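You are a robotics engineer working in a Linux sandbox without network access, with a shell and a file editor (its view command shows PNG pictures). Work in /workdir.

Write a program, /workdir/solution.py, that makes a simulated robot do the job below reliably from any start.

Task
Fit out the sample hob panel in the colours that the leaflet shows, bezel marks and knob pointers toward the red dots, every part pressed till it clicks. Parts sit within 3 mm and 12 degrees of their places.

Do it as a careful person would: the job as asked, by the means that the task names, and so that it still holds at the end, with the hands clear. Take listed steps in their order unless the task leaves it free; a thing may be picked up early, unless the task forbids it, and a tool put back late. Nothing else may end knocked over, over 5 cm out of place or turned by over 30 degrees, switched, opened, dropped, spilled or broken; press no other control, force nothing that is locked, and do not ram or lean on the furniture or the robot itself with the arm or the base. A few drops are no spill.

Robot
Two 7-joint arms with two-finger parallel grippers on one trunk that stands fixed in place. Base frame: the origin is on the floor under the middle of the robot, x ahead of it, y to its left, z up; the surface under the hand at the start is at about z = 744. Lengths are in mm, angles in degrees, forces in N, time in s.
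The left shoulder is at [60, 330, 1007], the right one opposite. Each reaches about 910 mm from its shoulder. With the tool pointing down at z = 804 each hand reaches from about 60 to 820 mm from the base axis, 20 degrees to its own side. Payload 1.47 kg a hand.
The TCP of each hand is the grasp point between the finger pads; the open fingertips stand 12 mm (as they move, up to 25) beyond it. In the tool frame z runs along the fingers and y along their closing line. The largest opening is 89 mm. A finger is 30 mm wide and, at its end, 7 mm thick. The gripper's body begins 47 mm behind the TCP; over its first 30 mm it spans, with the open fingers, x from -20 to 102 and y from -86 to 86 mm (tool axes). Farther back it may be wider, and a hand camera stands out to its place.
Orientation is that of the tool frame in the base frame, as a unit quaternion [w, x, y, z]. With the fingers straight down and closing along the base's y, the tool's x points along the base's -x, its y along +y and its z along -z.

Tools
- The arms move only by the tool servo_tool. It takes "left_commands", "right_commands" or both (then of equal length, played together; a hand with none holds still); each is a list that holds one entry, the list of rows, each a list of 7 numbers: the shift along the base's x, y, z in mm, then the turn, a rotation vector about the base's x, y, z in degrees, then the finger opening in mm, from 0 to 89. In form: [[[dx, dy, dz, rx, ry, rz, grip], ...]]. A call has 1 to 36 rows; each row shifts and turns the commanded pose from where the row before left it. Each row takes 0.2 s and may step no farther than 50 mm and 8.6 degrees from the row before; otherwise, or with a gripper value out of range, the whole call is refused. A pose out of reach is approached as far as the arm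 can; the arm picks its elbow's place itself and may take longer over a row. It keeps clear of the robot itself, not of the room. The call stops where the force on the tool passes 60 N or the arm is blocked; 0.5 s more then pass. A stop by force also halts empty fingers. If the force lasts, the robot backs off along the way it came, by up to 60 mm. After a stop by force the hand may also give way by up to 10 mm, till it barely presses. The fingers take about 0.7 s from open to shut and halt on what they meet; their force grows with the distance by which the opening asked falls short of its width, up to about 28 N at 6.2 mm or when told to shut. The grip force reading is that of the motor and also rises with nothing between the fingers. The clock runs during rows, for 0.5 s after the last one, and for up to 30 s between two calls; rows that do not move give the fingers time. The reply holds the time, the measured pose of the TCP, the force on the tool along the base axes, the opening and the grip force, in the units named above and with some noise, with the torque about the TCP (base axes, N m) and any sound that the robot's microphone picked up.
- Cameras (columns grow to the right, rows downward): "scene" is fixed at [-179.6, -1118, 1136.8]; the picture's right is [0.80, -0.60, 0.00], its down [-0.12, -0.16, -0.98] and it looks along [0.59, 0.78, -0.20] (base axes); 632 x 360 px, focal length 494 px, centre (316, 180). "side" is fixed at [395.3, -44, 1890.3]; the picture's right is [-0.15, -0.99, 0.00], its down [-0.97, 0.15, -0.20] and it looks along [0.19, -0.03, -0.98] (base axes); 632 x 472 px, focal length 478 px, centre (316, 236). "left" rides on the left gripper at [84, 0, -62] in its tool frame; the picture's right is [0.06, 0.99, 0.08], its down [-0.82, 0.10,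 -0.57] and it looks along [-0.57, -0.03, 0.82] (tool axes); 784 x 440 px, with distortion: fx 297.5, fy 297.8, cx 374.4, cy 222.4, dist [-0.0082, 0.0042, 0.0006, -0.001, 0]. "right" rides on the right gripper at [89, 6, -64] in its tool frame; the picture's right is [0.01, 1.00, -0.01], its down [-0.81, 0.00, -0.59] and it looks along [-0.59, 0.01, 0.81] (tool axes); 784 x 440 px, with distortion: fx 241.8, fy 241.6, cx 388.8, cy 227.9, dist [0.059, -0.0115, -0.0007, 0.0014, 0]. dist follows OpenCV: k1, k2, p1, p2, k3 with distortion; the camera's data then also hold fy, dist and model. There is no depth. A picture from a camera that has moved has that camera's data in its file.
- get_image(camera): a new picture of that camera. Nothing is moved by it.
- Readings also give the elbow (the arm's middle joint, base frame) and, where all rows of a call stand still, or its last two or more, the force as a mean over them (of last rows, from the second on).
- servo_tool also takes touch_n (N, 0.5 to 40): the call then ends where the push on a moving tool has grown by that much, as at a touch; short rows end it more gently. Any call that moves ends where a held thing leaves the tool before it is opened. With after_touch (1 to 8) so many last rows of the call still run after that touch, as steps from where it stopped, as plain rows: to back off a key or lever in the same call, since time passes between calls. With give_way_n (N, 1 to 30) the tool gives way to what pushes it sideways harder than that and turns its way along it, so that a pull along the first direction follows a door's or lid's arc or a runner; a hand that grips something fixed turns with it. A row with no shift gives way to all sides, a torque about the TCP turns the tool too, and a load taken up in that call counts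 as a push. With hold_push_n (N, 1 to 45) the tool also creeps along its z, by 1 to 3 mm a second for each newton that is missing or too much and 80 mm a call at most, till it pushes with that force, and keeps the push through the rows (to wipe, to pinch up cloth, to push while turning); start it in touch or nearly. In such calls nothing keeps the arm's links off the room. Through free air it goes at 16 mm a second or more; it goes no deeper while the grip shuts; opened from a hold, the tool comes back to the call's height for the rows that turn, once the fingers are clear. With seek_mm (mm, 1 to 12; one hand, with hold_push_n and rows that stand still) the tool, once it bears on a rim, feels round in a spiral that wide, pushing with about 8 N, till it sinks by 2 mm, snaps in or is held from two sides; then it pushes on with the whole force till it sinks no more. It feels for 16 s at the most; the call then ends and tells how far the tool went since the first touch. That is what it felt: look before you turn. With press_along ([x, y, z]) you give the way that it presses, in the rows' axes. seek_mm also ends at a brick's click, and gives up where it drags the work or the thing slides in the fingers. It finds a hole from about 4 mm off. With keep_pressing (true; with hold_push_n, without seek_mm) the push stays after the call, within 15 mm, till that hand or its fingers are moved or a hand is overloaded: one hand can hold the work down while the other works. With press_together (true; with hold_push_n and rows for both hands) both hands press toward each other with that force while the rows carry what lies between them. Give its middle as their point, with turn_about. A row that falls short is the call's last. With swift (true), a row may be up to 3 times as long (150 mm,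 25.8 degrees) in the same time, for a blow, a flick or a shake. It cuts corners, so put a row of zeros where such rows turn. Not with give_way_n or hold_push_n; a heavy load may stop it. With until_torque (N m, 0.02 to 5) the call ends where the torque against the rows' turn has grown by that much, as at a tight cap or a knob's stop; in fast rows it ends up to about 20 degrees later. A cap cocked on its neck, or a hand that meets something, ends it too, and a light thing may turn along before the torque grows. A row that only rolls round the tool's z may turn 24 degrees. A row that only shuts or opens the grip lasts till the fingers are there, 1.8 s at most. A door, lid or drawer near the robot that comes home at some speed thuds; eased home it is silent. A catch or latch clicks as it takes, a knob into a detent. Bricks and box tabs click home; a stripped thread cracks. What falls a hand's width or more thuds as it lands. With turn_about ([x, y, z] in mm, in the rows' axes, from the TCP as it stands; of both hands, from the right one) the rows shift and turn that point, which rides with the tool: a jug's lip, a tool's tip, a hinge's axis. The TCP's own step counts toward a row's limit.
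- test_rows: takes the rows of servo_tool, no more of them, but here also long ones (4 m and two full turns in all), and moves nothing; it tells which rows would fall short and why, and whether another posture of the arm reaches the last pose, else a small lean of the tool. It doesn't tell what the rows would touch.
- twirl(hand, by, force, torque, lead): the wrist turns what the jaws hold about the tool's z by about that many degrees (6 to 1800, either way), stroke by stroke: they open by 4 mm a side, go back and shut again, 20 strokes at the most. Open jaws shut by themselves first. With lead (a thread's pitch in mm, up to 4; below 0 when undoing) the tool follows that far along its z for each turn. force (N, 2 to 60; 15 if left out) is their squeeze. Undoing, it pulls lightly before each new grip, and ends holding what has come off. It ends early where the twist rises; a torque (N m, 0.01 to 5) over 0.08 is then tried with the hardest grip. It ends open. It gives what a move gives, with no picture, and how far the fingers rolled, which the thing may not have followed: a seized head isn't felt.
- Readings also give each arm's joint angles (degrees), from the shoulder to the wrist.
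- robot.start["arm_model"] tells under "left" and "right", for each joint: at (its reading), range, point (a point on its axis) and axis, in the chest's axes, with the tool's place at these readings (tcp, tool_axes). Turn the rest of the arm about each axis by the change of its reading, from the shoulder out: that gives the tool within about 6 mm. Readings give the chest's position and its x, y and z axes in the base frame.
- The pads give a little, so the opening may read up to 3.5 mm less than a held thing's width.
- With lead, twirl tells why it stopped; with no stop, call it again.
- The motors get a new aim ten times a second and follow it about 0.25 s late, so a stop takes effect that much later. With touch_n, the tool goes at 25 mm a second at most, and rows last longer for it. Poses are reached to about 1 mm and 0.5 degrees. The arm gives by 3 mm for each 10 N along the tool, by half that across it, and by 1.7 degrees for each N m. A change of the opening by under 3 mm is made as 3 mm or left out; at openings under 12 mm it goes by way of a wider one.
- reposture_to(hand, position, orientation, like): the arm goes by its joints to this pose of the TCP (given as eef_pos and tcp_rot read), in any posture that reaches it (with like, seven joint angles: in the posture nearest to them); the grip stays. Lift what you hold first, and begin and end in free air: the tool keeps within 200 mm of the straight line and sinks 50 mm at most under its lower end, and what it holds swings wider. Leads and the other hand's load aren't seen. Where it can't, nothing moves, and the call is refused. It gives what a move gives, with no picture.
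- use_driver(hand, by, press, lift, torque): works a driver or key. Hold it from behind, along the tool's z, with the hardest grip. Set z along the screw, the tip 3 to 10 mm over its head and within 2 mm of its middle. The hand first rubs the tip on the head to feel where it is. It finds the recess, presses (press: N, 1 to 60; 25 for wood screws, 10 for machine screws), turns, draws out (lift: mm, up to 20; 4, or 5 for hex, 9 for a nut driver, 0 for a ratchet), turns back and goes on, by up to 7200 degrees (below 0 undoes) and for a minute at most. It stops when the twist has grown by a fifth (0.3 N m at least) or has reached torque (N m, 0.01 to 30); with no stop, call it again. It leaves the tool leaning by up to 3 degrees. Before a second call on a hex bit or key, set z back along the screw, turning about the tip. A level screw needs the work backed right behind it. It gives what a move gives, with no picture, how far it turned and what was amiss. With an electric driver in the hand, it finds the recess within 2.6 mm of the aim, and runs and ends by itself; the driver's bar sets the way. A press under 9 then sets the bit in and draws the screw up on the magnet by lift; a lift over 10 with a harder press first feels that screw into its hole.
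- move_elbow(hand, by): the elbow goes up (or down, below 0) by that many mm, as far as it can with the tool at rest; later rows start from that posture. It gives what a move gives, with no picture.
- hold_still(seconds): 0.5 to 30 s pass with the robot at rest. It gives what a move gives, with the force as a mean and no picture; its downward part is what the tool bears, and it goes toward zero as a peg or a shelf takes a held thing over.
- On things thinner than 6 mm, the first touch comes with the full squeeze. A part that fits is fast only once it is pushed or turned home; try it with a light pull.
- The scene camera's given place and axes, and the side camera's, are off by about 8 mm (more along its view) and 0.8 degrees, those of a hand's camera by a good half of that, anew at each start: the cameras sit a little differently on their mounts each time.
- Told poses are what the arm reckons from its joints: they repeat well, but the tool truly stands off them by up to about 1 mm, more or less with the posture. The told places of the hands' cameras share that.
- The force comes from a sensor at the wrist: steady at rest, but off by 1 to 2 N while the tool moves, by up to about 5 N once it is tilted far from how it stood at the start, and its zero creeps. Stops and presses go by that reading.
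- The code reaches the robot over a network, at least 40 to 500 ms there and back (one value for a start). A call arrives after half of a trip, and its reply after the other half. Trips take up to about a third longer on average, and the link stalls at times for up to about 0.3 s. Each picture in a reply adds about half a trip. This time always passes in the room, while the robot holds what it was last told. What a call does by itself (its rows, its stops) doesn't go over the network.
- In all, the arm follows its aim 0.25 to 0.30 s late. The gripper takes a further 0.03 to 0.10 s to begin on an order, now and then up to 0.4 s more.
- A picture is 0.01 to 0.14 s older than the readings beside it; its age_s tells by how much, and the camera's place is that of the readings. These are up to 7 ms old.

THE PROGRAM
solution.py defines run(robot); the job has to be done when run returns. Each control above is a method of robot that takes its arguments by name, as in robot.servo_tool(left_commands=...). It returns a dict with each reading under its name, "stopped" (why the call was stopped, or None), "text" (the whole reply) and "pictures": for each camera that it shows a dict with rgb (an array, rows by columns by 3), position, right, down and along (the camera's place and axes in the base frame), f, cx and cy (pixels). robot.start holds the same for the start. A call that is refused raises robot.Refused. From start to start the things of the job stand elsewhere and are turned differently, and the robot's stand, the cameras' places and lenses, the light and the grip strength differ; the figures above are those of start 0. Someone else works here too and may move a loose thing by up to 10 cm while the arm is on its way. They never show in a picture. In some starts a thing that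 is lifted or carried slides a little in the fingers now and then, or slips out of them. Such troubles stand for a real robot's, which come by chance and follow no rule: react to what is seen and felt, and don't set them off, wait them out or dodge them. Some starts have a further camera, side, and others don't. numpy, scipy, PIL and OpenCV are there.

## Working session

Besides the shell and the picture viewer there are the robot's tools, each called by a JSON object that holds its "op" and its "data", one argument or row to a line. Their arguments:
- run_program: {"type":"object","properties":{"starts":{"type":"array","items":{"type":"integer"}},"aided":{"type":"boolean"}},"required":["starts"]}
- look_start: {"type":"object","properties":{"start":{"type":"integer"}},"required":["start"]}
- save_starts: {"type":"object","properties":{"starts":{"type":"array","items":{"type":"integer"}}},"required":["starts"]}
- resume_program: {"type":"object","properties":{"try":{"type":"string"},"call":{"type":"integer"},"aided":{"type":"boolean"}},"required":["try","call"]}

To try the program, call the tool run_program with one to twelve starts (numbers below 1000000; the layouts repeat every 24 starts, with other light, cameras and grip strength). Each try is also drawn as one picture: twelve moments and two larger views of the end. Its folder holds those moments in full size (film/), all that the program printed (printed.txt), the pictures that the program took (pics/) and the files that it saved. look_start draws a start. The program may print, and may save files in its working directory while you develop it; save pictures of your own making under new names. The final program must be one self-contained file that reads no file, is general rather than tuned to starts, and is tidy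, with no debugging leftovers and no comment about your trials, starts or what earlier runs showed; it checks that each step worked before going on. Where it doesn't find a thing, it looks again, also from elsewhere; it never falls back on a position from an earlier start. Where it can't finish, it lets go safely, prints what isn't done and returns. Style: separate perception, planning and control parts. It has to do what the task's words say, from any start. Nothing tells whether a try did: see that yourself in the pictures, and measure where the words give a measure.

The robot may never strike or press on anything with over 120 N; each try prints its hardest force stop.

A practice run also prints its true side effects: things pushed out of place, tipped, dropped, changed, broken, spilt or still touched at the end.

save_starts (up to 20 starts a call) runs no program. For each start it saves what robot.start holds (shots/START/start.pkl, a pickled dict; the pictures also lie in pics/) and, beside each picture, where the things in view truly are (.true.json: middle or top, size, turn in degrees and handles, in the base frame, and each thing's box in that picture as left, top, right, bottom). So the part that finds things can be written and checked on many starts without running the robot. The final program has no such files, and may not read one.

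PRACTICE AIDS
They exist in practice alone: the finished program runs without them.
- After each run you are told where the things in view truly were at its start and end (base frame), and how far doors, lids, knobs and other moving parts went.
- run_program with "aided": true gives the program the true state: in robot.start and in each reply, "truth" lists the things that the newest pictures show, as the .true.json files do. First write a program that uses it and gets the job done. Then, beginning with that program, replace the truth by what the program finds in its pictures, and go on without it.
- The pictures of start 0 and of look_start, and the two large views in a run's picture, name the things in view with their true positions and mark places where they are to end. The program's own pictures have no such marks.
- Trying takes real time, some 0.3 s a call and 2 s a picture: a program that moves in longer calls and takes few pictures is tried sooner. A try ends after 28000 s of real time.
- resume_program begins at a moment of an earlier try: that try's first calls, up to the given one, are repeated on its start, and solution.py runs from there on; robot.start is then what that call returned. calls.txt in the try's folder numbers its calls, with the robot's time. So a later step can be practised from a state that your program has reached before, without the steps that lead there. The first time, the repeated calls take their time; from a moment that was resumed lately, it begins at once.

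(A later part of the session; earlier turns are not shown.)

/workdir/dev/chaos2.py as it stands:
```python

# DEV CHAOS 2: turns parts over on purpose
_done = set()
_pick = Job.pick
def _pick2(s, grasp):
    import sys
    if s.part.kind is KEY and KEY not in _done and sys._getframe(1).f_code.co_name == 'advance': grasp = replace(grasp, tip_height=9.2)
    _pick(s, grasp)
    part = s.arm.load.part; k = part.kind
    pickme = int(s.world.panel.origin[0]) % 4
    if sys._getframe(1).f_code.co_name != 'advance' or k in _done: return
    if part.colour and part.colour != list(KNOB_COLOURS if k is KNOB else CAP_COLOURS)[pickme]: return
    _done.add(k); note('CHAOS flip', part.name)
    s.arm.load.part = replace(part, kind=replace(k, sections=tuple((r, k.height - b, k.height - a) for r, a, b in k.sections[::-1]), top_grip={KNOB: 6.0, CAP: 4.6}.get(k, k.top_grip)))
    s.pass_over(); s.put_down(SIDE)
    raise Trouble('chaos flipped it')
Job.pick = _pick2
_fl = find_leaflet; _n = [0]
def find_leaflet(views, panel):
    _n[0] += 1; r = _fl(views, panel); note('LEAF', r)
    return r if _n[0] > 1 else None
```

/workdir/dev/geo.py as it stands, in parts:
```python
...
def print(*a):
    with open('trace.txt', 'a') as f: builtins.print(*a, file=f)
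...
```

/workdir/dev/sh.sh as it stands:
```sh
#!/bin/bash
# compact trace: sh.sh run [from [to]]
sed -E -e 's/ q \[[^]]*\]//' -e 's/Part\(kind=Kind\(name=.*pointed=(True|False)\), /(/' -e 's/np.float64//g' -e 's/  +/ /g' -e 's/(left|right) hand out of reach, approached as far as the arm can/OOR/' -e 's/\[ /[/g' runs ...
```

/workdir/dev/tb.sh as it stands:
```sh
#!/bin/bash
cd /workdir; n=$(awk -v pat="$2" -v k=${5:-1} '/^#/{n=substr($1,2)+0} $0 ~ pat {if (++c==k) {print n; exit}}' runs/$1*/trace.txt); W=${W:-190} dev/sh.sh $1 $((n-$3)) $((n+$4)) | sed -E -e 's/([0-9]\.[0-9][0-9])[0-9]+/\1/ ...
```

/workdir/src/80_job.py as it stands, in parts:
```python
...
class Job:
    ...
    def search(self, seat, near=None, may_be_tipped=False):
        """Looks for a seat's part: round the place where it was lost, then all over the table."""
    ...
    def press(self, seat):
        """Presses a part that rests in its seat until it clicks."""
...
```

{"op": "run_program", "data": {
  "starts": [125,126,127,128],
  "aided": true
}}

```text
start 125: the program ran to its end; ended at 2239 s after 1135 calls; force stops 0; side effects: none; picture: runs/017_start125/film.png
truly, at the start (base frame, mm): knob bezel middle [646.0, 124.0, 738.0], turned 53.0 degrees; knob bezel middle [526.0, 425.0, 738.0], turned 77.0 degrees; knob bezel middle [534.0, 307.0, 738.0], turned 88.0 degrees; knob bezel middle [455.0, 46.0, 738.0], turned -11.0 degrees; hob knob middle [622.0, -401.0, 747.0], turned -149.0 degrees; hob knob middle [735.0, -1.0, 747.0], turned 176.0 degrees; hob knob middle [834.0, -277.0, 747.0], turned 167.0 degrees; hob knob middle [418.0, -343.0, 747.0], turned -160.0 degrees; centre cap middle [548.0, 225.0, 739.0], turned 21.0 degrees; centre cap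 middle [647.0, 338.0, 739.0], turned 113.0 degrees; centre cap middle [777.0, -99.0, 739.0], turned -84.0 degrees; centre cap middle [506.0, -65.0, 739.0], turned 69.0 degrees; timer lens middle [663.0, 52.0, 741.0], turned 61.0 degrees; spark key middle [689.0, -260.0, 742.0], turned 29.0 degrees
truly, at the end (base frame, mm): knob bezel middle [572.0, 11.0, 760.0], turned -85.0 degrees; knob bezel middle [559.0, 153.0, 760.0], turned -86.0 degrees; knob bezel middle [566.0, 82.0, 760.0], turned -86.0 degrees; knob bezel middle [579.0, -60.0, 760.0], turned -86.0 degrees; hob knob middle [559.0, 153.0, 778.0], turned -86.0 degrees; hob knob middle [566.0, 82.0, 778.0], turned -86.0 degrees; hob knob middle [572.0, 11.0, 778.0], turned -85.0 degrees; hob knob middle [579.0, -60.0, 778.0], turned -85.0 degrees; centre cap middle [559.0, 153.0, 790.0], turned 91.0 degrees; centre cap middle [566.0, 82.0, 790.0], turned -151.0 degrees; centre cap middle [572.0, 11.0, 790.0], turned -65.0 degrees; centre cap middle [579.0, -60.0, 790.0], turned 80.0 degrees; timer lens middle [585.0, -130.0, 763.0], turned 95.0 degrees; spark key middle [590.0, -183.0, 766.0], turned -72.0 degrees
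Trying again: chaos flipped it.
Trying again: chaos flipped it.
Trying again: chaos flipped it.
Trying again: chaos flipped it.
Trying again: chaos flipped it.
Trying again: the timer lens does not click.
Trying again: the timer lens does not click.
Trying again: the timer lens does not click.
Trying again: the timer lens does not click.
Trying again: the timer lens does not click.
Not done: timer lens.
panel (array([559. , 152.9, 756.2]), np.float64(-84.7), np.float64(1.015))

start 126: the program ran to its end; ended at 1781 s after 1074 calls; force stops 2, the hardest at 60 N; side effects: none; picture: runs/017_start126/film.png
truly, at the start (base frame, mm): knob bezel middle [564.0, 137.0, 745.0], turned -58.0 degrees; knob bezel middle [624.0, 553.0, 745.0], turned 6.0 degrees; knob bezel middle [727.0, 208.0, 745.0], turned -124.0 degrees; knob bezel middle [540.0, -26.0, 745.0], turned -11.0 degrees; hob knob middle [472.0, 117.0, 753.0], turned -91.0 degrees; hob knob middle [805.0, -65.0, 753.0], turned 54.0 degrees; hob knob middle [546.0, -272.0, 753.0], turned -96.0 degrees; hob knob middle [610.0, -216.0, 753.0], turned 109.0 degrees; centre cap middle [758.0, 129.0, 747.0], turned 94.0 degrees; centre cap middle [457.0, -106.0, 747.0], turned -118.0 degrees; centre cap middle [734.0, -73.0, 747.0], turned -96.0 degrees; centre cap middle [810.0, 338.0, 747.0], turned 165.0 degrees; timer lens middle [719.0, 303.0, 748.0], turned 119.0 degrees; spark key middle [839.0, 157.0, 749.0], turned -37.0 degrees
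truly, at the end (base frame, mm): 
Trying again: the right hand was stopped in row 2 (right hand): the held thing left the tool; the commanded pose is now the measured one.
Trying again: the bezel is not where it was.
Trying again: chaos flipped it.
Trying again: the right hand gets no hold on the blue cap.
Trying again: chaos flipped it.
Trying again: chaos flipped it.
Trying again: the right hand was stopped in row 1 (right hand): the force on the tool passed its limit at 60 N (the readings are from after the stop); the commanded pose is now the measured one.
Trying again: the timer lens does not click.
Trying again: the timer lens does not click.
Trying again: the timer lens does not click.
Trying again: the timer lens does not click.
Not done: timer lens.
panel (array([647.9, 200.5, 761.3]), np.float64(-97.8), np.float64(0.94))

start 127: the program ran to its end; ended at 2260 s after 1134 calls; force stops 3, the hardest at 124 N; side effects: none; picture: runs/017_start127/film.png
truly, at the start (base frame, mm): knob bezel middle [685.0, 83.0, 746.0], turned -20.0 degrees; knob bezel middle [669.0, -193.0, 746.0], turned -35.0 degrees; knob bezel middle [758.0, 9.0, 746.0], turned -31.0 degrees; knob bezel middle [782.0, 264.0, 746.0], turned -30.0 degrees; hob knob middle [428.0, -252.0, 755.0], turned -99.0 degrees; hob knob middle [679.0, -278.0, 755.0], turned 156.0 degrees; hob knob middle [496.0, -502.0, 755.0], turned -49.0 degrees; hob knob middle [440.0, -307.0, 755.0], turned 23.0 degrees; centre cap middle [774.0, 435.0, 748.0], turned 61.0 degrees; centre cap middle [669.0, 281.0, 748.0], turned 78.0 degrees; centre cap middle [491.0, 263.0, 748.0], turned -89.0 degrees; centre cap middle [429.0, 42.0, 748.0], turned 152.0 degrees; timer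 lens middle [739.0, 193.0, 749.0], turned -18.0 degrees; spark key middle [410.0, -52.0, 750.0], turned -94.0 degrees
truly, at the end (base frame, mm): 
Trying again: chaos flipped it.
Trying again: chaos flipped it.
Trying again: chaos flipped it.
Trying again: chaos flipped it.
Trying again: the timer lens does not click.
Trying again: chaos flipped it.
Trying again: the timer lens does not click.
Trying again: the timer lens does not click.
Trying again: the timer lens does not click.
Trying again: the timer lens does not click.
Not done: timer lens.
panel (array([590.4, 152.3, 764. ]), np.float64(-95.2), np.float64(1.021))

start 128: the program ran to its end; ended at 1978 s after 1053 calls; force stops 0; side effects: hob button on the floor; picture: runs/017_start128/film.png
truly, at the start (base frame, mm): knob bezel middle [729.0, -62.0, 739.0], turned -162.0 degrees; knob bezel middle [734.0, 198.0, 739.0], turned 81.0 degrees; knob bezel middle [735.0, 293.0, 739.0], turned -87.0 degrees; knob bezel middle [702.0, 385.0, 739.0], turned -9.0 degrees; hob knob middle [828.0, -316.0, 748.0], turned 134.0 degrees; hob knob middle [573.0, -512.0, 748.0], turned -99.0 degrees; hob knob middle [668.0, -380.0, 748.0], turned -177.0 degrees; hob knob middle [725.0, -298.0, 748.0], turned 131.0 degrees; centre cap middle [694.0, -481.0, 740.0], turned -166.0 degrees; centre cap middle [697.0, 51.0, 740.0], turned 170.0 degrees; centre cap middle [572.0, 445.0, 740.0], turned -170.0 degrees; centre cap middle [623.0, 305.0, 740.0], turned 120.0 degrees; timer lens middle [654.0, 253.0, 742.0], turned 26.0 degrees; spark key middle [472.0, 92.0, 743.0], turned -45.0 degrees
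truly, at the end (base frame, mm): knob bezel middle [645.0, -41.0, 762.0], turned -79.0 degrees; knob bezel middle [633.0, 32.0, 762.0], turned -83.0 degrees; knob bezel middle [657.0, -113.0, 762.0], turned -81.0 degrees; knob bezel middle [621.0, 104.0, 762.0], turned -83.0 degrees; hob knob middle [621.0, 104.0, 781.0], turned -79.0 degrees; hob knob middle [633.0, 32.0, 781.0], turned -80.0 degrees; hob knob middle [645.0, -41.0, 781.0], turned -81.0 degrees; hob knob middle [657.0, -113.0, 781.0], turned -81.0 degrees; centre cap middle [621.0, 104.0, 793.0], turned -37.0 degrees; centre cap middle [633.0, 32.0, 793.0], turned 155.0 degrees; centre cap middle [645.0, -41.0, 793.0], turned -174.0 degrees; centre cap middle [657.0, -113.0, 793.0], turned 147.0 degrees; timer lens middle [669.0, -185.0, 766.0], turned -81.0 degrees; spark key middle [1599.0, -3823.0, 6.0], turned 108.0 degrees
Trying again: chaos flipped it.
Trying again: chaos flipped it.
Trying again: the white knob is not between the fingers.
Trying again: chaos flipped it.
Trying again: chaos flipped it.
Trying again: the spark key has slipped out of the fingers.
Trying again: chaos flipped it.
Trying again: the timer lens has slipped out of the fingers.
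Trying again: the spark key is not between the fingers.
Trying again: the spark key is not between the fingers.
Trying again: the spark key is not between the fingers.
Trying again: the spark key is not between the fingers.
Not done: spark key.
panel (array([621.5, 104. , 757.5]), np.float64(-80.5), np.float64(1.049))
```

```bash
cd /workdir; for k in 1 2 3; do echo "## 127 $k"; W=200 dev/tb.sh 017_start127 "passed its limit" 4 1 $k; done; for k in 1 2; do echo "## 126 $k"; W=200 dev/tb.sh 017_start126 "passed its limit" 5 1 $k; done
```

```text
## 127 1
#714 l  [564.9 -132.4 803.3] F [0.3 -0.5 18.4] g 0.0 
#715 l  [564.8 -132.4 803.3] F [-0.5 0.7 26.6] g 0.0 
#716 l  [564.9 -132.4 803.3] F [-0.3 0.1 35.1] g 0.0 
#717 l  [566.2 -132.4 803.5] F [0.4 -0.3 5.5] g 0.0 the arm was blocked
#718 l  [566. -131.9 803.5] F [0.1 -0.7 3. ] g 0.0 the force on the tool passed its limit at 124 N (the readings are from after the stop)
top after [1.4 0.4 -0.6]
#719 l  [564.6 -131.8 821.3] F [0.6 -0.5 0.5] g 0.0 
## 127 2
#896 r  [563.1 -132.3 821.1] F [-1.3 -0.4 0.2] g 0.0 
#897 r  [563.9 -132. 821. ] F [-0.8 -0.5 0.3] g 0.0 
#898 r  [564.6 -132.9 813.8] F [-0.8 -0.4 0.4] g 0.0 
#899 r  [564.6 -132.8 803.3] F [-0.9 -0.4 0.3] g 0.0 touch_n=2.5 TOUCH
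top [-0. -0.5 -0.8]
#900 r  [564.9 -133.1 803.3] F [-1.3 -0.8 4.1] g 0.0 the force on the tool passed its limit at 94 N (the readings are from after the stop)
#901 r  [565.7 -132.7 805.4] F [-1. -0.5 0.4] g 0.0 
top after [1.1 -0.4 1.3]
## 127 3
#949 r  [564.1 -132. 793.6] F [-0.8 -0.4 0.5] g 42.7 
#950 r  [564.8 -132. 822.6] F [-1.2 -0.2 0.4] g 42.7 
#951 r  [564.5 -132.1 819.9] F [-0.6 -0.4 0.7] g 0.0 
#952 r  [564.8 -131.8 814.5] F [-0.7 -0.3 0.8] g 0.0 
#953 r  [564. -132.8 803.8] F [-1.1 -0.2 0.5] g 0.0 touch_n=2.5 the force on the tool passed its limit at 60 N (the readings are from after the stop)
top [-0.6 -0.5 -0.3]
#954 r  [563.8 -132.6 803.4] F [-2.2 -0.9 10.4] g 0.0 
## 126 1
#745 r  [612.8 -58.6 791.1] F [1. 0.4 0.4] g 31.6 hold_push_n=4.5 seek_mm=3.0 SANK the right tool went since the first touch: [0.1, 0.9, -4.2]
proud [0.7 1.4 0. ]
#746 r  [612.7 -58.6 791. ] F [0.3 0.1 -0.3] g 39.6 
#747 r  [611.6 -60.5 817. ] F [0.4 -0.2 -0.4] g 39.6 
#748 r  [612.2 -60.3 815.4] F [0.7 0.2 -0.3] g 0.0 
#749 r  [612.6 -59.9 810.5] F [0.7 0.3 -0.3] g 0.0 
#750 r  [612.1 -59.6 800.1] F [0.4 0. 0.2] g 0.0 touch_n=2.5 the force on the tool passed its limit at 60 N (the readings are from after the stop)
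top [0. 0.6 0. ]
#751 r  [612.2 -59.4 800. ] F [0.9 -0.3 9.4] g 0.0 
## 126 2
#754 r  [612.2 -59.4 799.9] F [0.3 0.6 32.7] g 0.0 
#755 r  [612.2 -59.4 799.8] F [0.1 -0.9 41.8] g 0.0 
#756 r  [612.2 -59.4 799.8] F [-0.3 -0.5 48.2] g 0.0 
#757 r  [612.5 -59.4 800. ] F [-1.3 -0.7 2.9] g 0.0 the arm was blocked
#758 r  [612.8 -59.6 800.8] F [0.3 -0.1 0.4] g 0.0 
top after [0.7 0.6 0.7]
#759 r  [611.7 -59.7 800. ] F [0.6 0.1 0. ] g 0.0 the force on the tool passed its limit at 60 N (the readings are from after the stop)
TROUBLE the right hand was stopped in row 1 (right hand): the force on the tool passed its limit at 60 N (the readings are from after the stop); the commanded pose is now the measured one
#760 r  [612.3 -59.8 855.6] F [0.4 0. -0.4] g 0.0 
```

```bash
cd /workdir; W=165 dev/tb.sh 017_start125 "does not click" 0 48 1 | grep -v tour
```

```text
#816 r  [585.4 -130. 813.7] F [0.4 1.1 0. ] g 0.0 
TROUBLE the timer lens does not click
#817 r  [584.4 -130.1 848.2] F [0. 0.8 -0.1] g 0.0 
#818 r  [519.9 -93.2 910.4] F [0. 0.9 0.2] g 88.8 
#820 r  [621.5 -65. 911. ] F [-0.2 1. 0.1] g 88.8 
#822 r  [546.2 -192.6 910.2] F [0.1 1.1 0. ] g 88.8 
STRAY 100 102 timer lens
inspect timer lens [584.4 -126.1 773.8]
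#824 r  [545.1 -191.4 902.8] F [0. 0.7 -0.1] g 88.8 
#825 r reposture_to  [546.5 -192. 903.8] F [0.2 1. 0.1] g 88.8 hand=right position=[546.2, -192.6, 903.83] orientation=[0.0, -0.50
#826 r  [580.2 -134.5 856.7] F [0.7 0.9 0.7] g 88.8 
#828 r  [588.7 -117.4 855.7] F [0.3 1.1 -0.2] g 88.8 
#830 r  [575.1 -120.7 855.9] F [0.3 1.1 0. ] g 88.8 
STRAY 103 105 timer lens
pose (([585.1, -130. , 758. ]), colour='', angle=-84.74, tilt=0.0, spin=0.0, score=0.64, inspected=False)
=== timer lens (([585.1, -130. , 758. ]), colour='', angle=-84.74, tilt=180.0, spin=0.0, score=0.64, inspected=True)
#832 r  [584.3 -129.7 841.2] F [0.1 1.2 0.2] g 62.7 
#833 r  [584.2 -130. 829.6] F [0.4 1. 0.2] g 62.7 
#834 r  [583.8 -130.1 829.3] F [0.3 1. 0.1] g 52.8 
#835 r  [585. -130.3 801.6] F [0.1 1.1 0.1] g 52.8 
#836 r  [585.1 -130.3 787.8] F [0.3 1. 0.2] g 52.8 touch_n=5.0 
#837 r  [585.1 -130.2 788.2] F [0.3 0.8 0.2] g 34.3 
#838 r  [583.9 -130.3 842.5] F [0.2 1. 0. ] g 34.3 
#839 r  [719.7 -164.2 841.1] F [0.6 0.7 0. ] g 34.3 
#840 r  [720.4 -163. 810.3] F [0. 1.1 -0.1] g 34.3 
#841 r  [718.9 -163.2 774.2] F [0.2 1.1 -0.8] g 34.3 
#842 r  [720.4 -163.3 765.9] F [0. 0.9 0.6] g 34.3 touch_n=2.5 TOUCH
#843 r  [719.2 -163.6 764.3] F [0.2 0.9 0.1] g 74.9 
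#844 r  [719.7 -163.6 813.3] F [0.1 0.9 0. ] g 74.9 
inspect timer lens [720.4 -163.2 743.8]
#845 r  [712.4 -156.6 825.4] F [0.2 1. 0.1] g 88.8 
#847 r  [726.9 -156.8 824.5] F [0. 0.8 0.2] g 88.8 
#849 r  [713.2 -169.2 825.5] F [0.4 0.8 0.1] g 88.8 
STRAY 106 108 timer lens
pose (([719.9, -163.9, 733.8]), colour='', angle=89.98, tilt=0.0, spin=0.0, score=0.72, inspected=True)
=== spark key (([446.6, -115.8, 733.8]), colour='', angle=0.0, tilt=0.0, spin=0.0, score=0.92, inspected=False)
#851 r  [443.5 -133.9 820.1] F [0.2 1. 0. ] g 44.6 
#852 r  [443.3 -134.3 804.7] F [0.1 1.1 0.5] g 44.6 
#853 look 109 approach
#854 r  [446.8 -113. 802.2] F [0.2 0.8 0.2] g 34.3 
#855 r  [447. -113.7 780.4] F [0.1 1.2 0.4] g 34.3 
#856 r  [446.9 -113.9 761.1] F [0. 0.9 0. ] g 34.3 touch_n=5.0 
#857 r  [447. -113.9 761.4] F [0.1 0.8 0.1] g 22.1 
#858 r  [447.2 -112.9 819. ] F [0.3 0.9 0. ] g 22.1 
#859 r  [590.2 -181.5 819. ] F [0.1 0.7 0. ] g 22.1 
#860 r  [589.7 -181.6 802.3] F [0.2 0.6 0.3] g 22.1 
#861 r  [589.9 -181.6 785.5] F [0.2 0.8 0.4] g 22.1 touch_n=2.0 TOUCH
proud [-0. 0.7 1.8]
#862 r  [589.8 -181.6 785.5] F [0.1 1. 0.4] g 30.4 heard: snap
#863 r  [589. -181.5 815.4] F [-0.1 1. 0.3] g 30.4 
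=== timer lens (([719.9, -163.9, 733.8]), colour='', angle=89.98, tilt=0.0, spin=0.0, score=0.72, inspected=True)
#864 r  [589.6 -180. 821.2] F [0. 0.9 0.2] g 56.4 
```

```bash
cd /workdir; cat > dev/press.py <<'E'
import re,glob,sys,collections
import numpy as np
snap=collections.defaultdict(list)
for f in sorted(glob.glob('runs/*/trace.txt')):
    if not any(f[5:].startswith(a) for a in sys.argv[1:]): continue
    L=open(f).read().split('\n'); run=f[5:].split('/')[0].replace('start','')
    g=lambda l,k: np.array(re.search(k+r' \[([^]]*)\]',l)[1].split(),float)
    for i,l in enumerate(L):
        if l.startswith('==='): kind=[k for k in('bezel','knob','cap','key','lens') if k in l.split('Part')[0]][0]
        if l.startswith('top ['):
            j=i+1
            while L[j].startswith('#'): j+=1
            rows=L[i-1:i]+L[i+1:j]
            if len(rows)<3: continue
            h=rows[0].split()[1]; p=g(rows[0],' p'); d=np.hypot(p[0]-60,p[1]-(330 if h=='l' else -330))
            k=[n for n,r in enumerate(rows) if 'snap' in r]
            odd=[(n,'B' if 'blocked' in r else re.search(r'limit at (\d+)',r)[1]) for n,r in enumerate(rows) if 'blocked' in r or 'limit' in r]
            if k: snap[kind,run].append(k[0])
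            if odd or not k: print(run,kind,h,round(d),'max',max(g(r,'F')[2] for r in rows),odd,'q7',g(rows[0],'q')[6],'snap' if k else '')
for kind in ('bezel','knob','cap','key','lens'):
    print(kind,' '.join(''.join(map(str,v)) for (k,r),v in snap.items() if k==kind))
E
python3 dev/press.py 012 013 014 015 016 017
```

```text
012_6 knob r 695 max 33.8 [(5, 'B')] q7 -22.0 snap
012_6 knob r 653 max 39.5 [(6, 'B')] q7 -24.0 snap
014_11 lens r 673 max 34.6 [(5, 'B')] q7 -60.0 
014_11 lens r 673 max 32.8 [(5, 'B')] q7 -60.0 
014_11 lens l 659 max 34.3 [(5, 'B')] q7 -52.0 
014_11 lens l 659 max 36.5 [(5, 'B')] q7 -51.0 
014_11 lens l 660 max 42.0 [(6, 'B')] q7 -49.0 
014_11 lens l 660 max 42.2 [(6, 'B')] q7 -49.0 
014_11 lens l 660 max 43.8 [(6, 'B')] q7 -47.0 
014_11 lens l 660 max 43.2 [(6, 'B')] q7 -47.0 
015_117 bezel l 512 max 24.3 [(4, '60')] q7 -70.0 snap
016_120 knob r 686 max 32.6 [(5, 'B')] q7 -28.0 snap
017_125 lens r 562 max 47.4 [(7, 'B')] q7 -82.0 
017_125 lens r 562 max 47.6 [(7, 'B')] q7 -81.0 
017_125 lens r 562 max 50.8 [(7, 'B')] q7 -68.0 
017_125 lens r 562 max 46.0 [(7, 'B')] q7 -68.0 
017_125 lens r 562 max 51.8 [] q7 -63.0 
017_125 lens r 563 max 53.7 [] q7 -63.0 
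017_125 lens r 562 max 54.5 [] q7 -58.0 
017_125 lens r 562 max 53.2 [] q7 -58.0 
017_125 lens r 562 max 48.8 [(7, 'B')] q7 -71.0 
017_125 lens r 562 max 47.9 [(7, 'B')] q7 -71.0 
017_126 knob r 696 max 34.2 [(5, 'B')] q7 -31.0 snap
017_126 lens r 615 max 48.2 [(0, '60'), (7, 'B')] q7 -46.0 
017_126 lens r 615 max 41.0 [(6, 'B')] q7 -50.0 
017_126 lens r 615 max 47.5 [(7, 'B')] q7 -50.0 
017_126 lens r 614 max 42.1 [(6, 'B')] q7 -47.0 
017_126 lens r 615 max 40.8 [(6, 'B')] q7 -47.0 
017_126 lens r 615 max 40.7 [(6, 'B')] q7 -52.0 
017_126 lens r 615 max 49.6 [(7, 'B')] q7 -52.0 
017_126 lens r 615 max 42.6 [(6, 'B')] q7 -48.0 
017_126 lens r 615 max 42.4 [(6, 'B')] q7 -48.0 
017_127 lens l 685 max 35.1 [(5, 'B'), (6, '124')] q7 -44.0 
017_127 lens l 685 max 33.9 [(5, 'B')] q7 -44.0 
017_127 lens r 542 max 53.5 [] q7 -56.0 
017_127 lens r 542 max 4.1 [(1, '94')] q7 -56.0 
017_127 lens r 541 max 53.3 [(0, '60')] q7 -52.0 
017_127 lens r 542 max 55.1 [] q7 -52.0 
017_127 lens r 542 max 53.9 [] q7 -64.0 
017_127 lens r 542 max 53.7 [] q7 -64.0 
017_127 lens r 542 max 53.3 [] q7 -60.0 
017_127 lens r 542 max 51.7 [] q7 -60.0 
017_128 knob r 678 max 33.2 [(5, 'B')] q7 -50.0 snap
bezel 1221 232 3232 2122 11 2222 44 5334 233 444 2122 222 2322 1112 32322 2333 111 43553 2322 1 4325 3334 1322 5545 3132 1112 212 1112 3233 3325 5333
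knob 4445 5565 3445 2222 5455 33 4555 5555 344 5355 4333 3334 5334 5555 3554 3323 6555 3333 5555 5555 5555 2232 5445 3323 4433 2222 3334 3543 3444 5555
cap 1111 2322 5555 454 3334 33 4455 545 111 555 3323 1111 2111 121 222 2222 1122 222 2232 2222 2232 221 4443 5555 2222 11 2333 2323 3232 4433
key 2 1 2 2 0 2 0 2 2 0 2 2 1 1 2 2 0 2 1 2
lens 4 2 1 5 4 4 2 1 2 3 1 5 1 2 1 1 3 1 2 4 5 2
```

```bash
cd /workdir
W=175 dev/tb.sh 017_start128 "spark key has slipped" 26 2 1 | grep -v 'tour'; echo; grep -E '^(TROUBLE|pose|inspect|CHAOS)' runs/017_start128/trace.txt | sed -E -e 's/Part\(kind=Kind\(name=.*pointed=(True|False)\), /(/' -e 's/([0-9]\.[0-9][0-9])[0-9]+/\1/g' -e 's/np.float64//g' -e 's/, hue.*//' -e 's/foot=array//' | cut -c1-120 | sed -n '/flip white knob/,$p' | head -50
```

```text
#789 l  [478.2 38.6 807.2] F [-0.1 0.1 -1.6] g 50.7 
#790 l  [478.2 38.7 807.1] F [-0.4 0. -1.4] g 41.0 
#791 l  [476.5 37.3 781. ] F [-0.5 0.3 -1.4] g 41.0 
#792 l  [476.2 36.8 768.7] F [-0.1 0.2 -1.4] g 40.6 touch_n=5.0 
#793 l  [476.2 36.8 768.9] F [-0.1 0.3 -1.1] g 22.2 
#794 l  [477.7 38.3 923.3] F [-0.1 -0.1 -1.9] g 22.2 
#795 l  [471.7 41.6 923.1] F [-0.8 0.3 -0.7] g 22.2 
#796 r  [480.3 -610.2 924.9] F [-0.2 0.6 0.2] g 38.6 
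#797 r  [470.7 -40.4 924.4] F [0.2 0.6 0.2] g 0.0 
#798 r  [470.2 -40.7 924.8] F [0.2 0.5 0.1] g 0.0 
#799 r  [472. -26.6 921.8] F [0.1 0.6 0.1] g 0.0 
#800 r  [471.2 -25.9 923.1] F [-0.1 0.6 0.2] g 0.0 
#801 r  [471.5 -16.5 923.1] F [0.5 0.3 0.6] g 0.0 touch_n=2.0 TOUCH
#802 r  [471.7 -20.9 923.1] F [0.3 0.7 0.2] g 0.0 
#803 r  [471.8 -21.1 923. ] F [0.1 0.7 0.3] g 37.8 
#804 r  [471.8 -8.5 923. ] F [0.3 0.6 0.1] g 37.8 
#805 r  [471.6 -8.7 922.8] F [0.2 0.7 0.1] g 37.8 
#806 r  [470.7 -8.2 922.3] F [0.6 0.6 0.2] g 22.2 
#807 l  [471.8 42.2 923.4] F [-0.7 0.4 -1.8] g 37.8 
#808 r  [470. -41.4 925.5] F [0.1 0.6 0.2] g 22.2 
#809 r  [470.3 -41.4 925.2] F [0.2 0.6 0.1] g 22.2 
#810 l  [475.1 45. 922.9] F [-0.4 -0.1 -1.8] g 37.8 
#811 l  [482.6 613.4 938.8] F [0.4 -0.1 -1.6] g 37.8 
#812 l  [482.3 612.9 938.7] F [-0.2 0.1 -1.2] g 37.8 
#813 l reposture_to  [480.1 609.9 940.4] F [-0.5 0.2 -1.4] g 37.8 hand=left position=[480.0, 610.0, 940.0] orientation=[0.0, 1.0, 0.0, 0.0] like=[-33.69
#814 r  [470.3 -41.5 925.7] F [0.2 0.5 0.1] g 22.2 
#815 r  [475.2 -42.8 832.7] F [0.1 0.6 0.3] g 0.0 the held thing left the tool heard: thud
TROUBLE the spark key has slipped out of the fingers
#816 r  [475. -42.8 849.6] F [0.2 0.5 -0.1] g 0.0 
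#817 r  [400.6 -42.7 911.8] F [0.2 0.5 -0.1] g 88.5 heard: thud

CHAOS flip white knob
TROUBLE chaos flipped it
inspect white knob [481.6  -2.1 754.4]
pose (([480.5,   5.4, 734.4]), colour='white', angle=177.96, tilt=180.0, spin=0.0, score=0.40
TROUBLE the white knob is not between the fingers
inspect white knob [410.9  52.1 744.4]
pose (([405.6,  57.6, 734.4]), colour='white', angle=177.34, tilt=180.0, spin=0.0, score=0.80
inspect white knob [476.4 -42.6 744.4]
pose (([474.8, -41.5, 734.4]), colour='white', angle=4.99, tilt=0.0, spin=0.0, score=0.76
CHAOS flip yellow cap
TROUBLE chaos flipped it
inspect yellow cap [466.6 -45.7 744.4]
pose (([465.7, -44.7, 734.4]), colour='yellow', angle=-170.74, tilt=180.0, spin=0.0, score=0.86
inspect yellow cap [465.   19.1 744.4]
pose (([464.6,  19.8, 734.4]), colour='yellow', angle=0.40, tilt=0.0, spin=0.0, score=0.81
CHAOS flip spark key
TROUBLE chaos flipped it
inspect spark key [476.5  37.6 744.4]
pose (([476.2,  37.4, 734.4]), colour='', angle=-163.98, tilt=180.0, spin=0.0, score=0.83
TROUBLE the spark key has slipped out of the fingers
inspect spark key [483.  181.2 754.4]
pose (([480.6, 189.1, 734.4]), colour='', angle=11.39, tilt=0.0, spin=0.0, score=0.14
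inspect spark key [271.  -90.8 754.4]
pose (([271.1, -59.9, 734.4]), colour='', angle=133.72, tilt=90.0, spin=0.0, score=0.14
inspect spark key [ 273.  -126.8  754.4]
pose (([280.1, -76.9, 734.4]), colour='', angle=135.95, tilt=90.0, spin=0.0, score=0.13
inspect spark key [ 653.  -112.8  804.4]
pose (([ 657.2, -113.3,  783. ]), colour='', angle=109.31, tilt=43.81, spin=180.0, score=0.77
CHAOS flip timer lens
TROUBLE chaos flipped it
inspect timer lens [476.6  38.1 744.4]
pose (([474.9,  36.4, 734.4]), colour='', angle=12.33, tilt=0.0, spin=0.0, score=0.81
TROUBLE the timer lens has slipped out of the fingers
inspect timer lens [ 669.6 -193.1  754.4]
pose (([ 606.8, -108.8,  757.5]), colour='', angle=45.0, tilt=90.0, spin=90.0, score=0.0
inspect timer lens [ 495.6 -229.1  744.4]
pose (([ 494.4, -216.9,  734.4]), colour='', angle=98.73, tilt=0.0, spin=0.0, score=0.72
TROUBLE the spark key is not between the fingers
inspect spark key [ 654.2 -113.1  794.4]
pose (([ 657.2, -113.5,  782.8]), colour='', angle=118.52, tilt=43.13, spin=0.0, score=0.76
TROUBLE the spark key is not between the fingers
inspect spark key [ 501.7 -216.8  754.4]
pose (([ 494.4, -229.6,  734.4]), colour='', angle=10.00, tilt=0.0, spin=0.0, score=0.16
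inspect spark key [ 655.7 -116.8  794.4]
pose (([ 657.3, -113.7,  782.6]), colour='', angle=115.92, tilt=41.99, spin=0.0, score=0.76
TROUBLE the spark key is not between the fingers
inspect spark key [ 653.  -113.2  794.4]
pose (([ 657.6, -113.4,  783. ]), colour='', angle=114.94, tilt=42.11, spin=0.0, score=0.77
TROUBLE the spark key is not between the fingers
inspect spark key [ 655.8 -109.3  794.4]
```

```bash
cd /workdir; W=150 dev/tb.sh 017_start126 "TROUBLE" 12 8 1 | grep -v 'tour'; grep -h LEAF runs/017*/trace.txt | sed -E 's/([0-9]\.[0-9])[0-9]+/\1/g'; tail -5 runs/017_start126/trace.txt | cut -c1-150; ls runs/017_start126/film | tail -4
```

```text
#55 r  [831.7 -167.3 837.8] F [2.6 0.3 2.2] g 88.7 
#56 r  [831.9 -167.6 818.8] F [2.4 0.2 1.9] g 88.7 
#58 r  [664.2 -190.9 853.4] F [2.4 0.4 1.9] g 88.7 
read right Stance(position=array([831.7, -168. , 819. ]), yaw=0, lean=50) (['black', 'white', 'red', 'purple'], ['yellow', 'blue', 'white', 'orange'])
=== bezel at place 3 (([565.3, 136.8, 740.6]), colour='', angle=34.0, tilt=0.0, spin=0.0, score=0.59, inspected=Fals
#59 r  [664.4 -190.4 853.8] F [0. -0.2 0. ] g 72.8 
#60 r  [544.4 139.9 837.1] F [0.2 0.4 0.2] g 72.8 
#61 r  [544.8 139.1 812.4] F [0. -0.2 0. ] g 72.8 
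#62 look 24 approach knob bezel [18.8, 0.1, 67.2] rel 38 yaw -58.0 tilt 0
#63 r  [564.5 137.3 812.8] F [0.2 -0.1 0. ] g 62.7 
#64 r  [564. 137.4 774.8] F [0.2 -0.2 0.4] g 62.7 
#65 r  [564. 137.5 764.4] F [0.2 0.3 0.4] g 62.7 touch_n=5.0 
#66 r  [564. 137.5 764.7] F [0.1 -0.1 0.4] g 50.3 
CHAOS flip bezel
#67 r  [564. 137.7 825.8] F [0.2 0. 0.1] g 8.8 the held thing left the tool
TROUBLE the right hand was stopped in row 2 (right hand): the held thing left the tool; the commanded pose is now the measured one
#68 r  [514.1 194.6 824.9] F [0.1 -0.1 0.4] g 0.0 
#69 r  [514.3 194.2 855.8] F [0.3 -0.2 0.3] g 0.0 
#70 r  [479.9 -610.5 940.3] F [0.5 0.2 -0.1] g 0.0 
#71 l  [442.2 174.9 917.3] F [0.1 0. 0.2] g 88.7 
#73 l  [585.6 212.2 917.6] F [0.4 0.1 0.2] g 88.7 
#75 l  [494.1 265.5 917.2] F [0.4 -0.2 0.5] g 88.7 
LEAF Leaflet(foot=array([827.1,  10.5, 733.8]), yaw=-87.6, width=435.3)
LEAF Leaflet(foot=array([825.3,  12. , 733.8]), yaw=-87.6, width=438.3)
LEAF Leaflet(foot=array([890.7, -37.5, 740.6]), yaw=-94.5, width=424.3)
LEAF Leaflet(foot=array([889.4, -37.5, 740.6]), yaw=-95.0, width=424.6)
LEAF Leaflet(foot=array([857. , -63. , 741.5]), yaw=-94.5, width=415.3)
LEAF Leaflet(foot=array([856.7, -66. , 741.5]), yaw=-94.6, width=421.3)
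LEAF Leaflet(foot=array([875.9, -19.5, 734.4]), yaw=-80.3, width=435.2)
LEAF Leaflet(foot=array([875.6, -19.5, 734.4]), yaw=-80.2, width=435.2)
#1071 r  t 1775.6 p [ 488.8 -192.3  999.7] F [ 1.  -0.2  0.1] g 88.7 q [ -4  -5  21 117   2  68  16] 
#1072 r  t 1777.2 p [ 469.  -198.7 1000.4] F [2.7 0.  1.6] g 88.7 q [ -4 -32  26 152   3  24  20] 
#1073 l  t 1779.8 p [ 488.5  195.2 1001.1] F [0.5 0.4 0. ] g 88.7 q [ -3  -5  20 117   2  68  16] 
#1074 l  t 1781.4 p [ 469.1  201.9 1001.5] F [ 0.1 -1.   0.3] g 88.7 q [ -2 -32  23 153  -1  24  22] 
real 1384 cpu 71
08_996s.png
09_1226s.png
10_1512s.png
11_1781s.png
```

View /workdir/runs/017_start126/film.png

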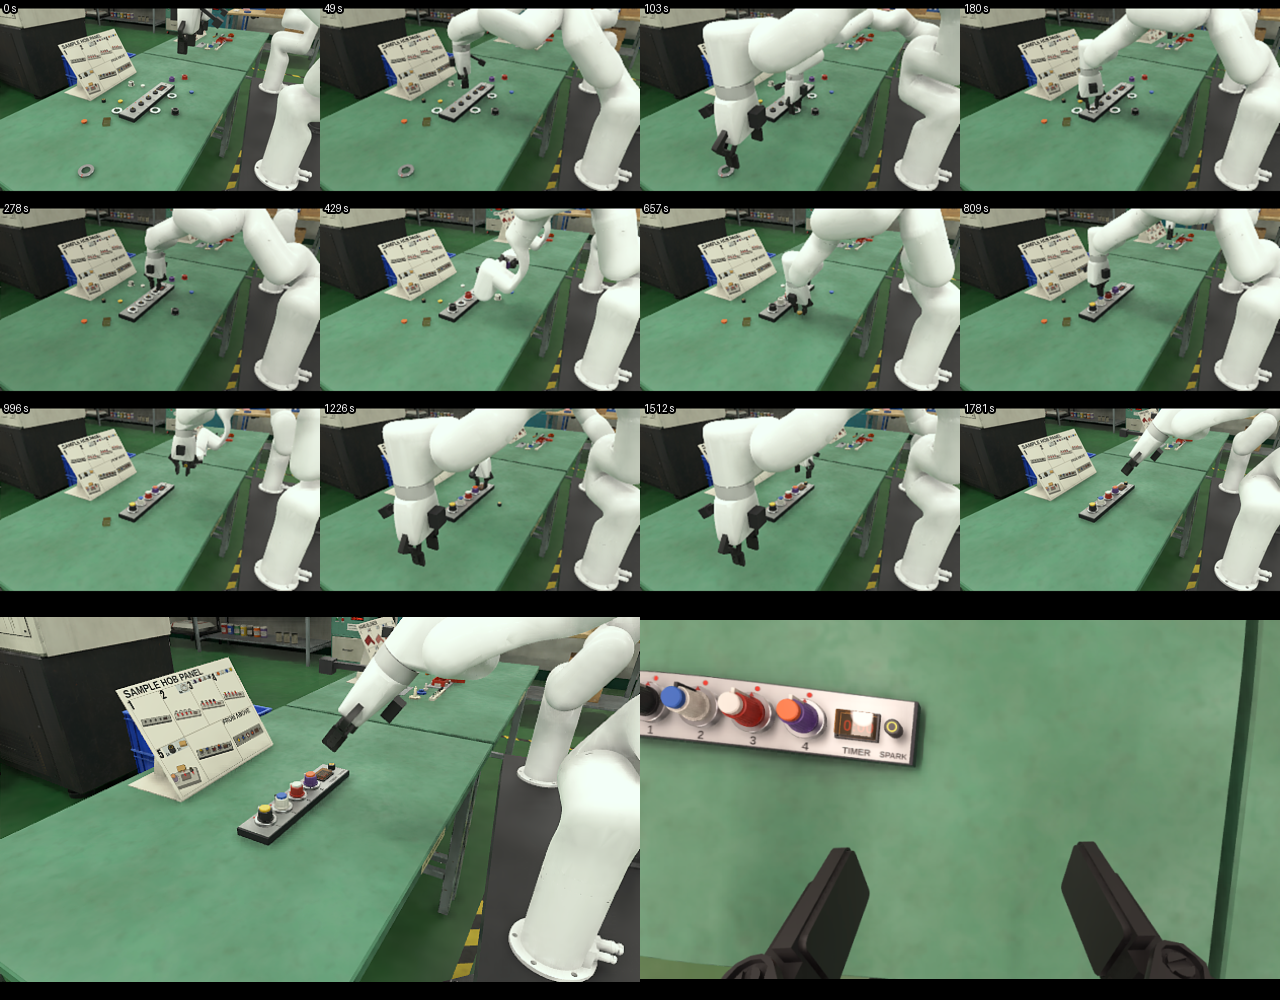

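```bash
cd /workdir; grep -n -E "hold_push_n'?[=:] ?[1-4][0-9]" runs/00[789]*/trace.txt runs/010*/trace.txt | head -5 | cut -c1-260; grep -n 'hold_push' dev/*.py | cut -c1-200 | head; grep -n -m3 -B1 -A3 '^top \[' runs/016_start120/trace.txt | cut -c1-120 | head -8; grep -n 'blocked' runs/016_start120/trace.txt | cut -c1-160; sed -n 1,4p runs/016_start120/calls.txt; grep -n -A14 '=== .*knob at place' runs/016_start120/trace.txt | grep '===' | cut -c1-50
```

```text
runs/007_start0/trace.txt:27:l t 44.9 p [603.6  89.8 801.6] e [ 0.1  0.  -0.1] [0. 0. 0.] F [-2.4  0.   9.8] T [0.05, 0.27, 0.01] gap 37.2 0.7 q [ 68  53 -59  94  51  62  13] {'hold_push_n': 10}  []
runs/007_start0/trace.txt:28:l t 46.8 p [603.7  89.7 801.4] e [ 0.1 -0.1 -0.2] [0.1 0.1 0. ] F [-4.6  0.2 14.8] T [0.06, 0.34, 0.01] gap 38.0 1.4 q [ 68  54 -59  94  50  62  13] {'hold_push_n': 15}  []
runs/007_start0/trace.txt:29:l t 49.3 p [604.8  89.9 800.6] e [ 1.1  0.2 -0.8] [0.2 0.1 0.1] F [-7.   1.  21.9] T [0.08, 0.49, 0.02] gap 34.0 4.3 q [ 68  54 -59  93  50  63  13] {'hold_push_n': 20}  ['heard: snap']
runs/007_start0/trace.txt:60:l t 91.6 p [600.8  17.4 801.7] e [0.2 0.  0.2] [-0.1 -0.  -0. ] F [-0.5 -0.5 10.2] T [0.02, 0.13, 0.01] gap 37.5 1.2 q [ 68  56 -55  85  48  64  22] {'hold_push_n': 10}  []
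runs/007_start0/trace.txt:61:l t 93.5 p [600.8  17.4 801.6] e [ 0.   0.  -0.1] [ 0.  -0.  -0.1] F [-3.   0.3 15. ] T [0.03, 0.24, -0.02] gap 37.5 1.7 q [ 68  56 -55  85  48  64  22] {'hold_push_n': 15}  []
dev/e2.py:10:        a.play([[0, 0, 0, 0, 0, 0, 0]] * 3, hold_push_n=f, seek_mm=3)
dev/exp.py:46:        r = a.play([[0, 0, 0, 0, 0, 0, g]] * 6, hold_push_n=f)
dev/geo.py:45:        if r['stopped'] or 'hold_push_n' in kw or np.linalg.norm(s.p - s.aim_p) > 3 and np.linalg.norm(s.F) < 4: s.sync()
76-#69 r  t 118.8 p [ 594.5 -125.9  802.3] F [-0.2 -0.1  0.4] g 31.2 q [  4  33  19 103 -14  47 -67] touch_n=2.5  TOUCH
77:top [-0.4  0.2  1.3]
78-#70 r  t 120.2 p [ 594.6 -126.   802.2] F [-0.3  0.2  9.8] g 31.2 q [  4  33  19 103 -14  47 -67] 
79-#71 r  t 122.1 p [ 593.7 -126.2  802.3] F [-1.8 -0.5 18.1] g 24.7 q [  4  32  19 103 -14  47 -67] 
80-#72 r  t 124.2 p [ 593.8 -126.1  800.6] F [-0.9 -0.4 23.3] g 29.1 q [  4  33  19 103 -14  47 -67]  heard: snap
--
107-#94 l  t 158.4 p [602.5  88.5 802.5] F [-0.1  0.1  0.4] g 30.7 q [32 35 -9 97  7 48 17] touch_n=2.5  TOUCH
108:top [-0.3 -0.3  1.5]
259:#218 r  t 387.2 p [603.2  88.6 826.6] F [-1.7 -0.7  2.7] g 0.0 q [ 27  54  19  61 -17  67 -27]  the arm was blocked heard: snap
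1 3.2 s reposture_to
2 6.3 s reposture_to
3 9.3 s servo_tool
4 9.8 s get_image
191:=== white knob at place 2 Part(kind=Kind(name=
225:=== black knob at place 1 Part(kind=Kind(name=
263:=== red knob at place 3 Part(kind=Kind(name='k
294:=== purple knob at place 4 Part(kind=Kind(name
```

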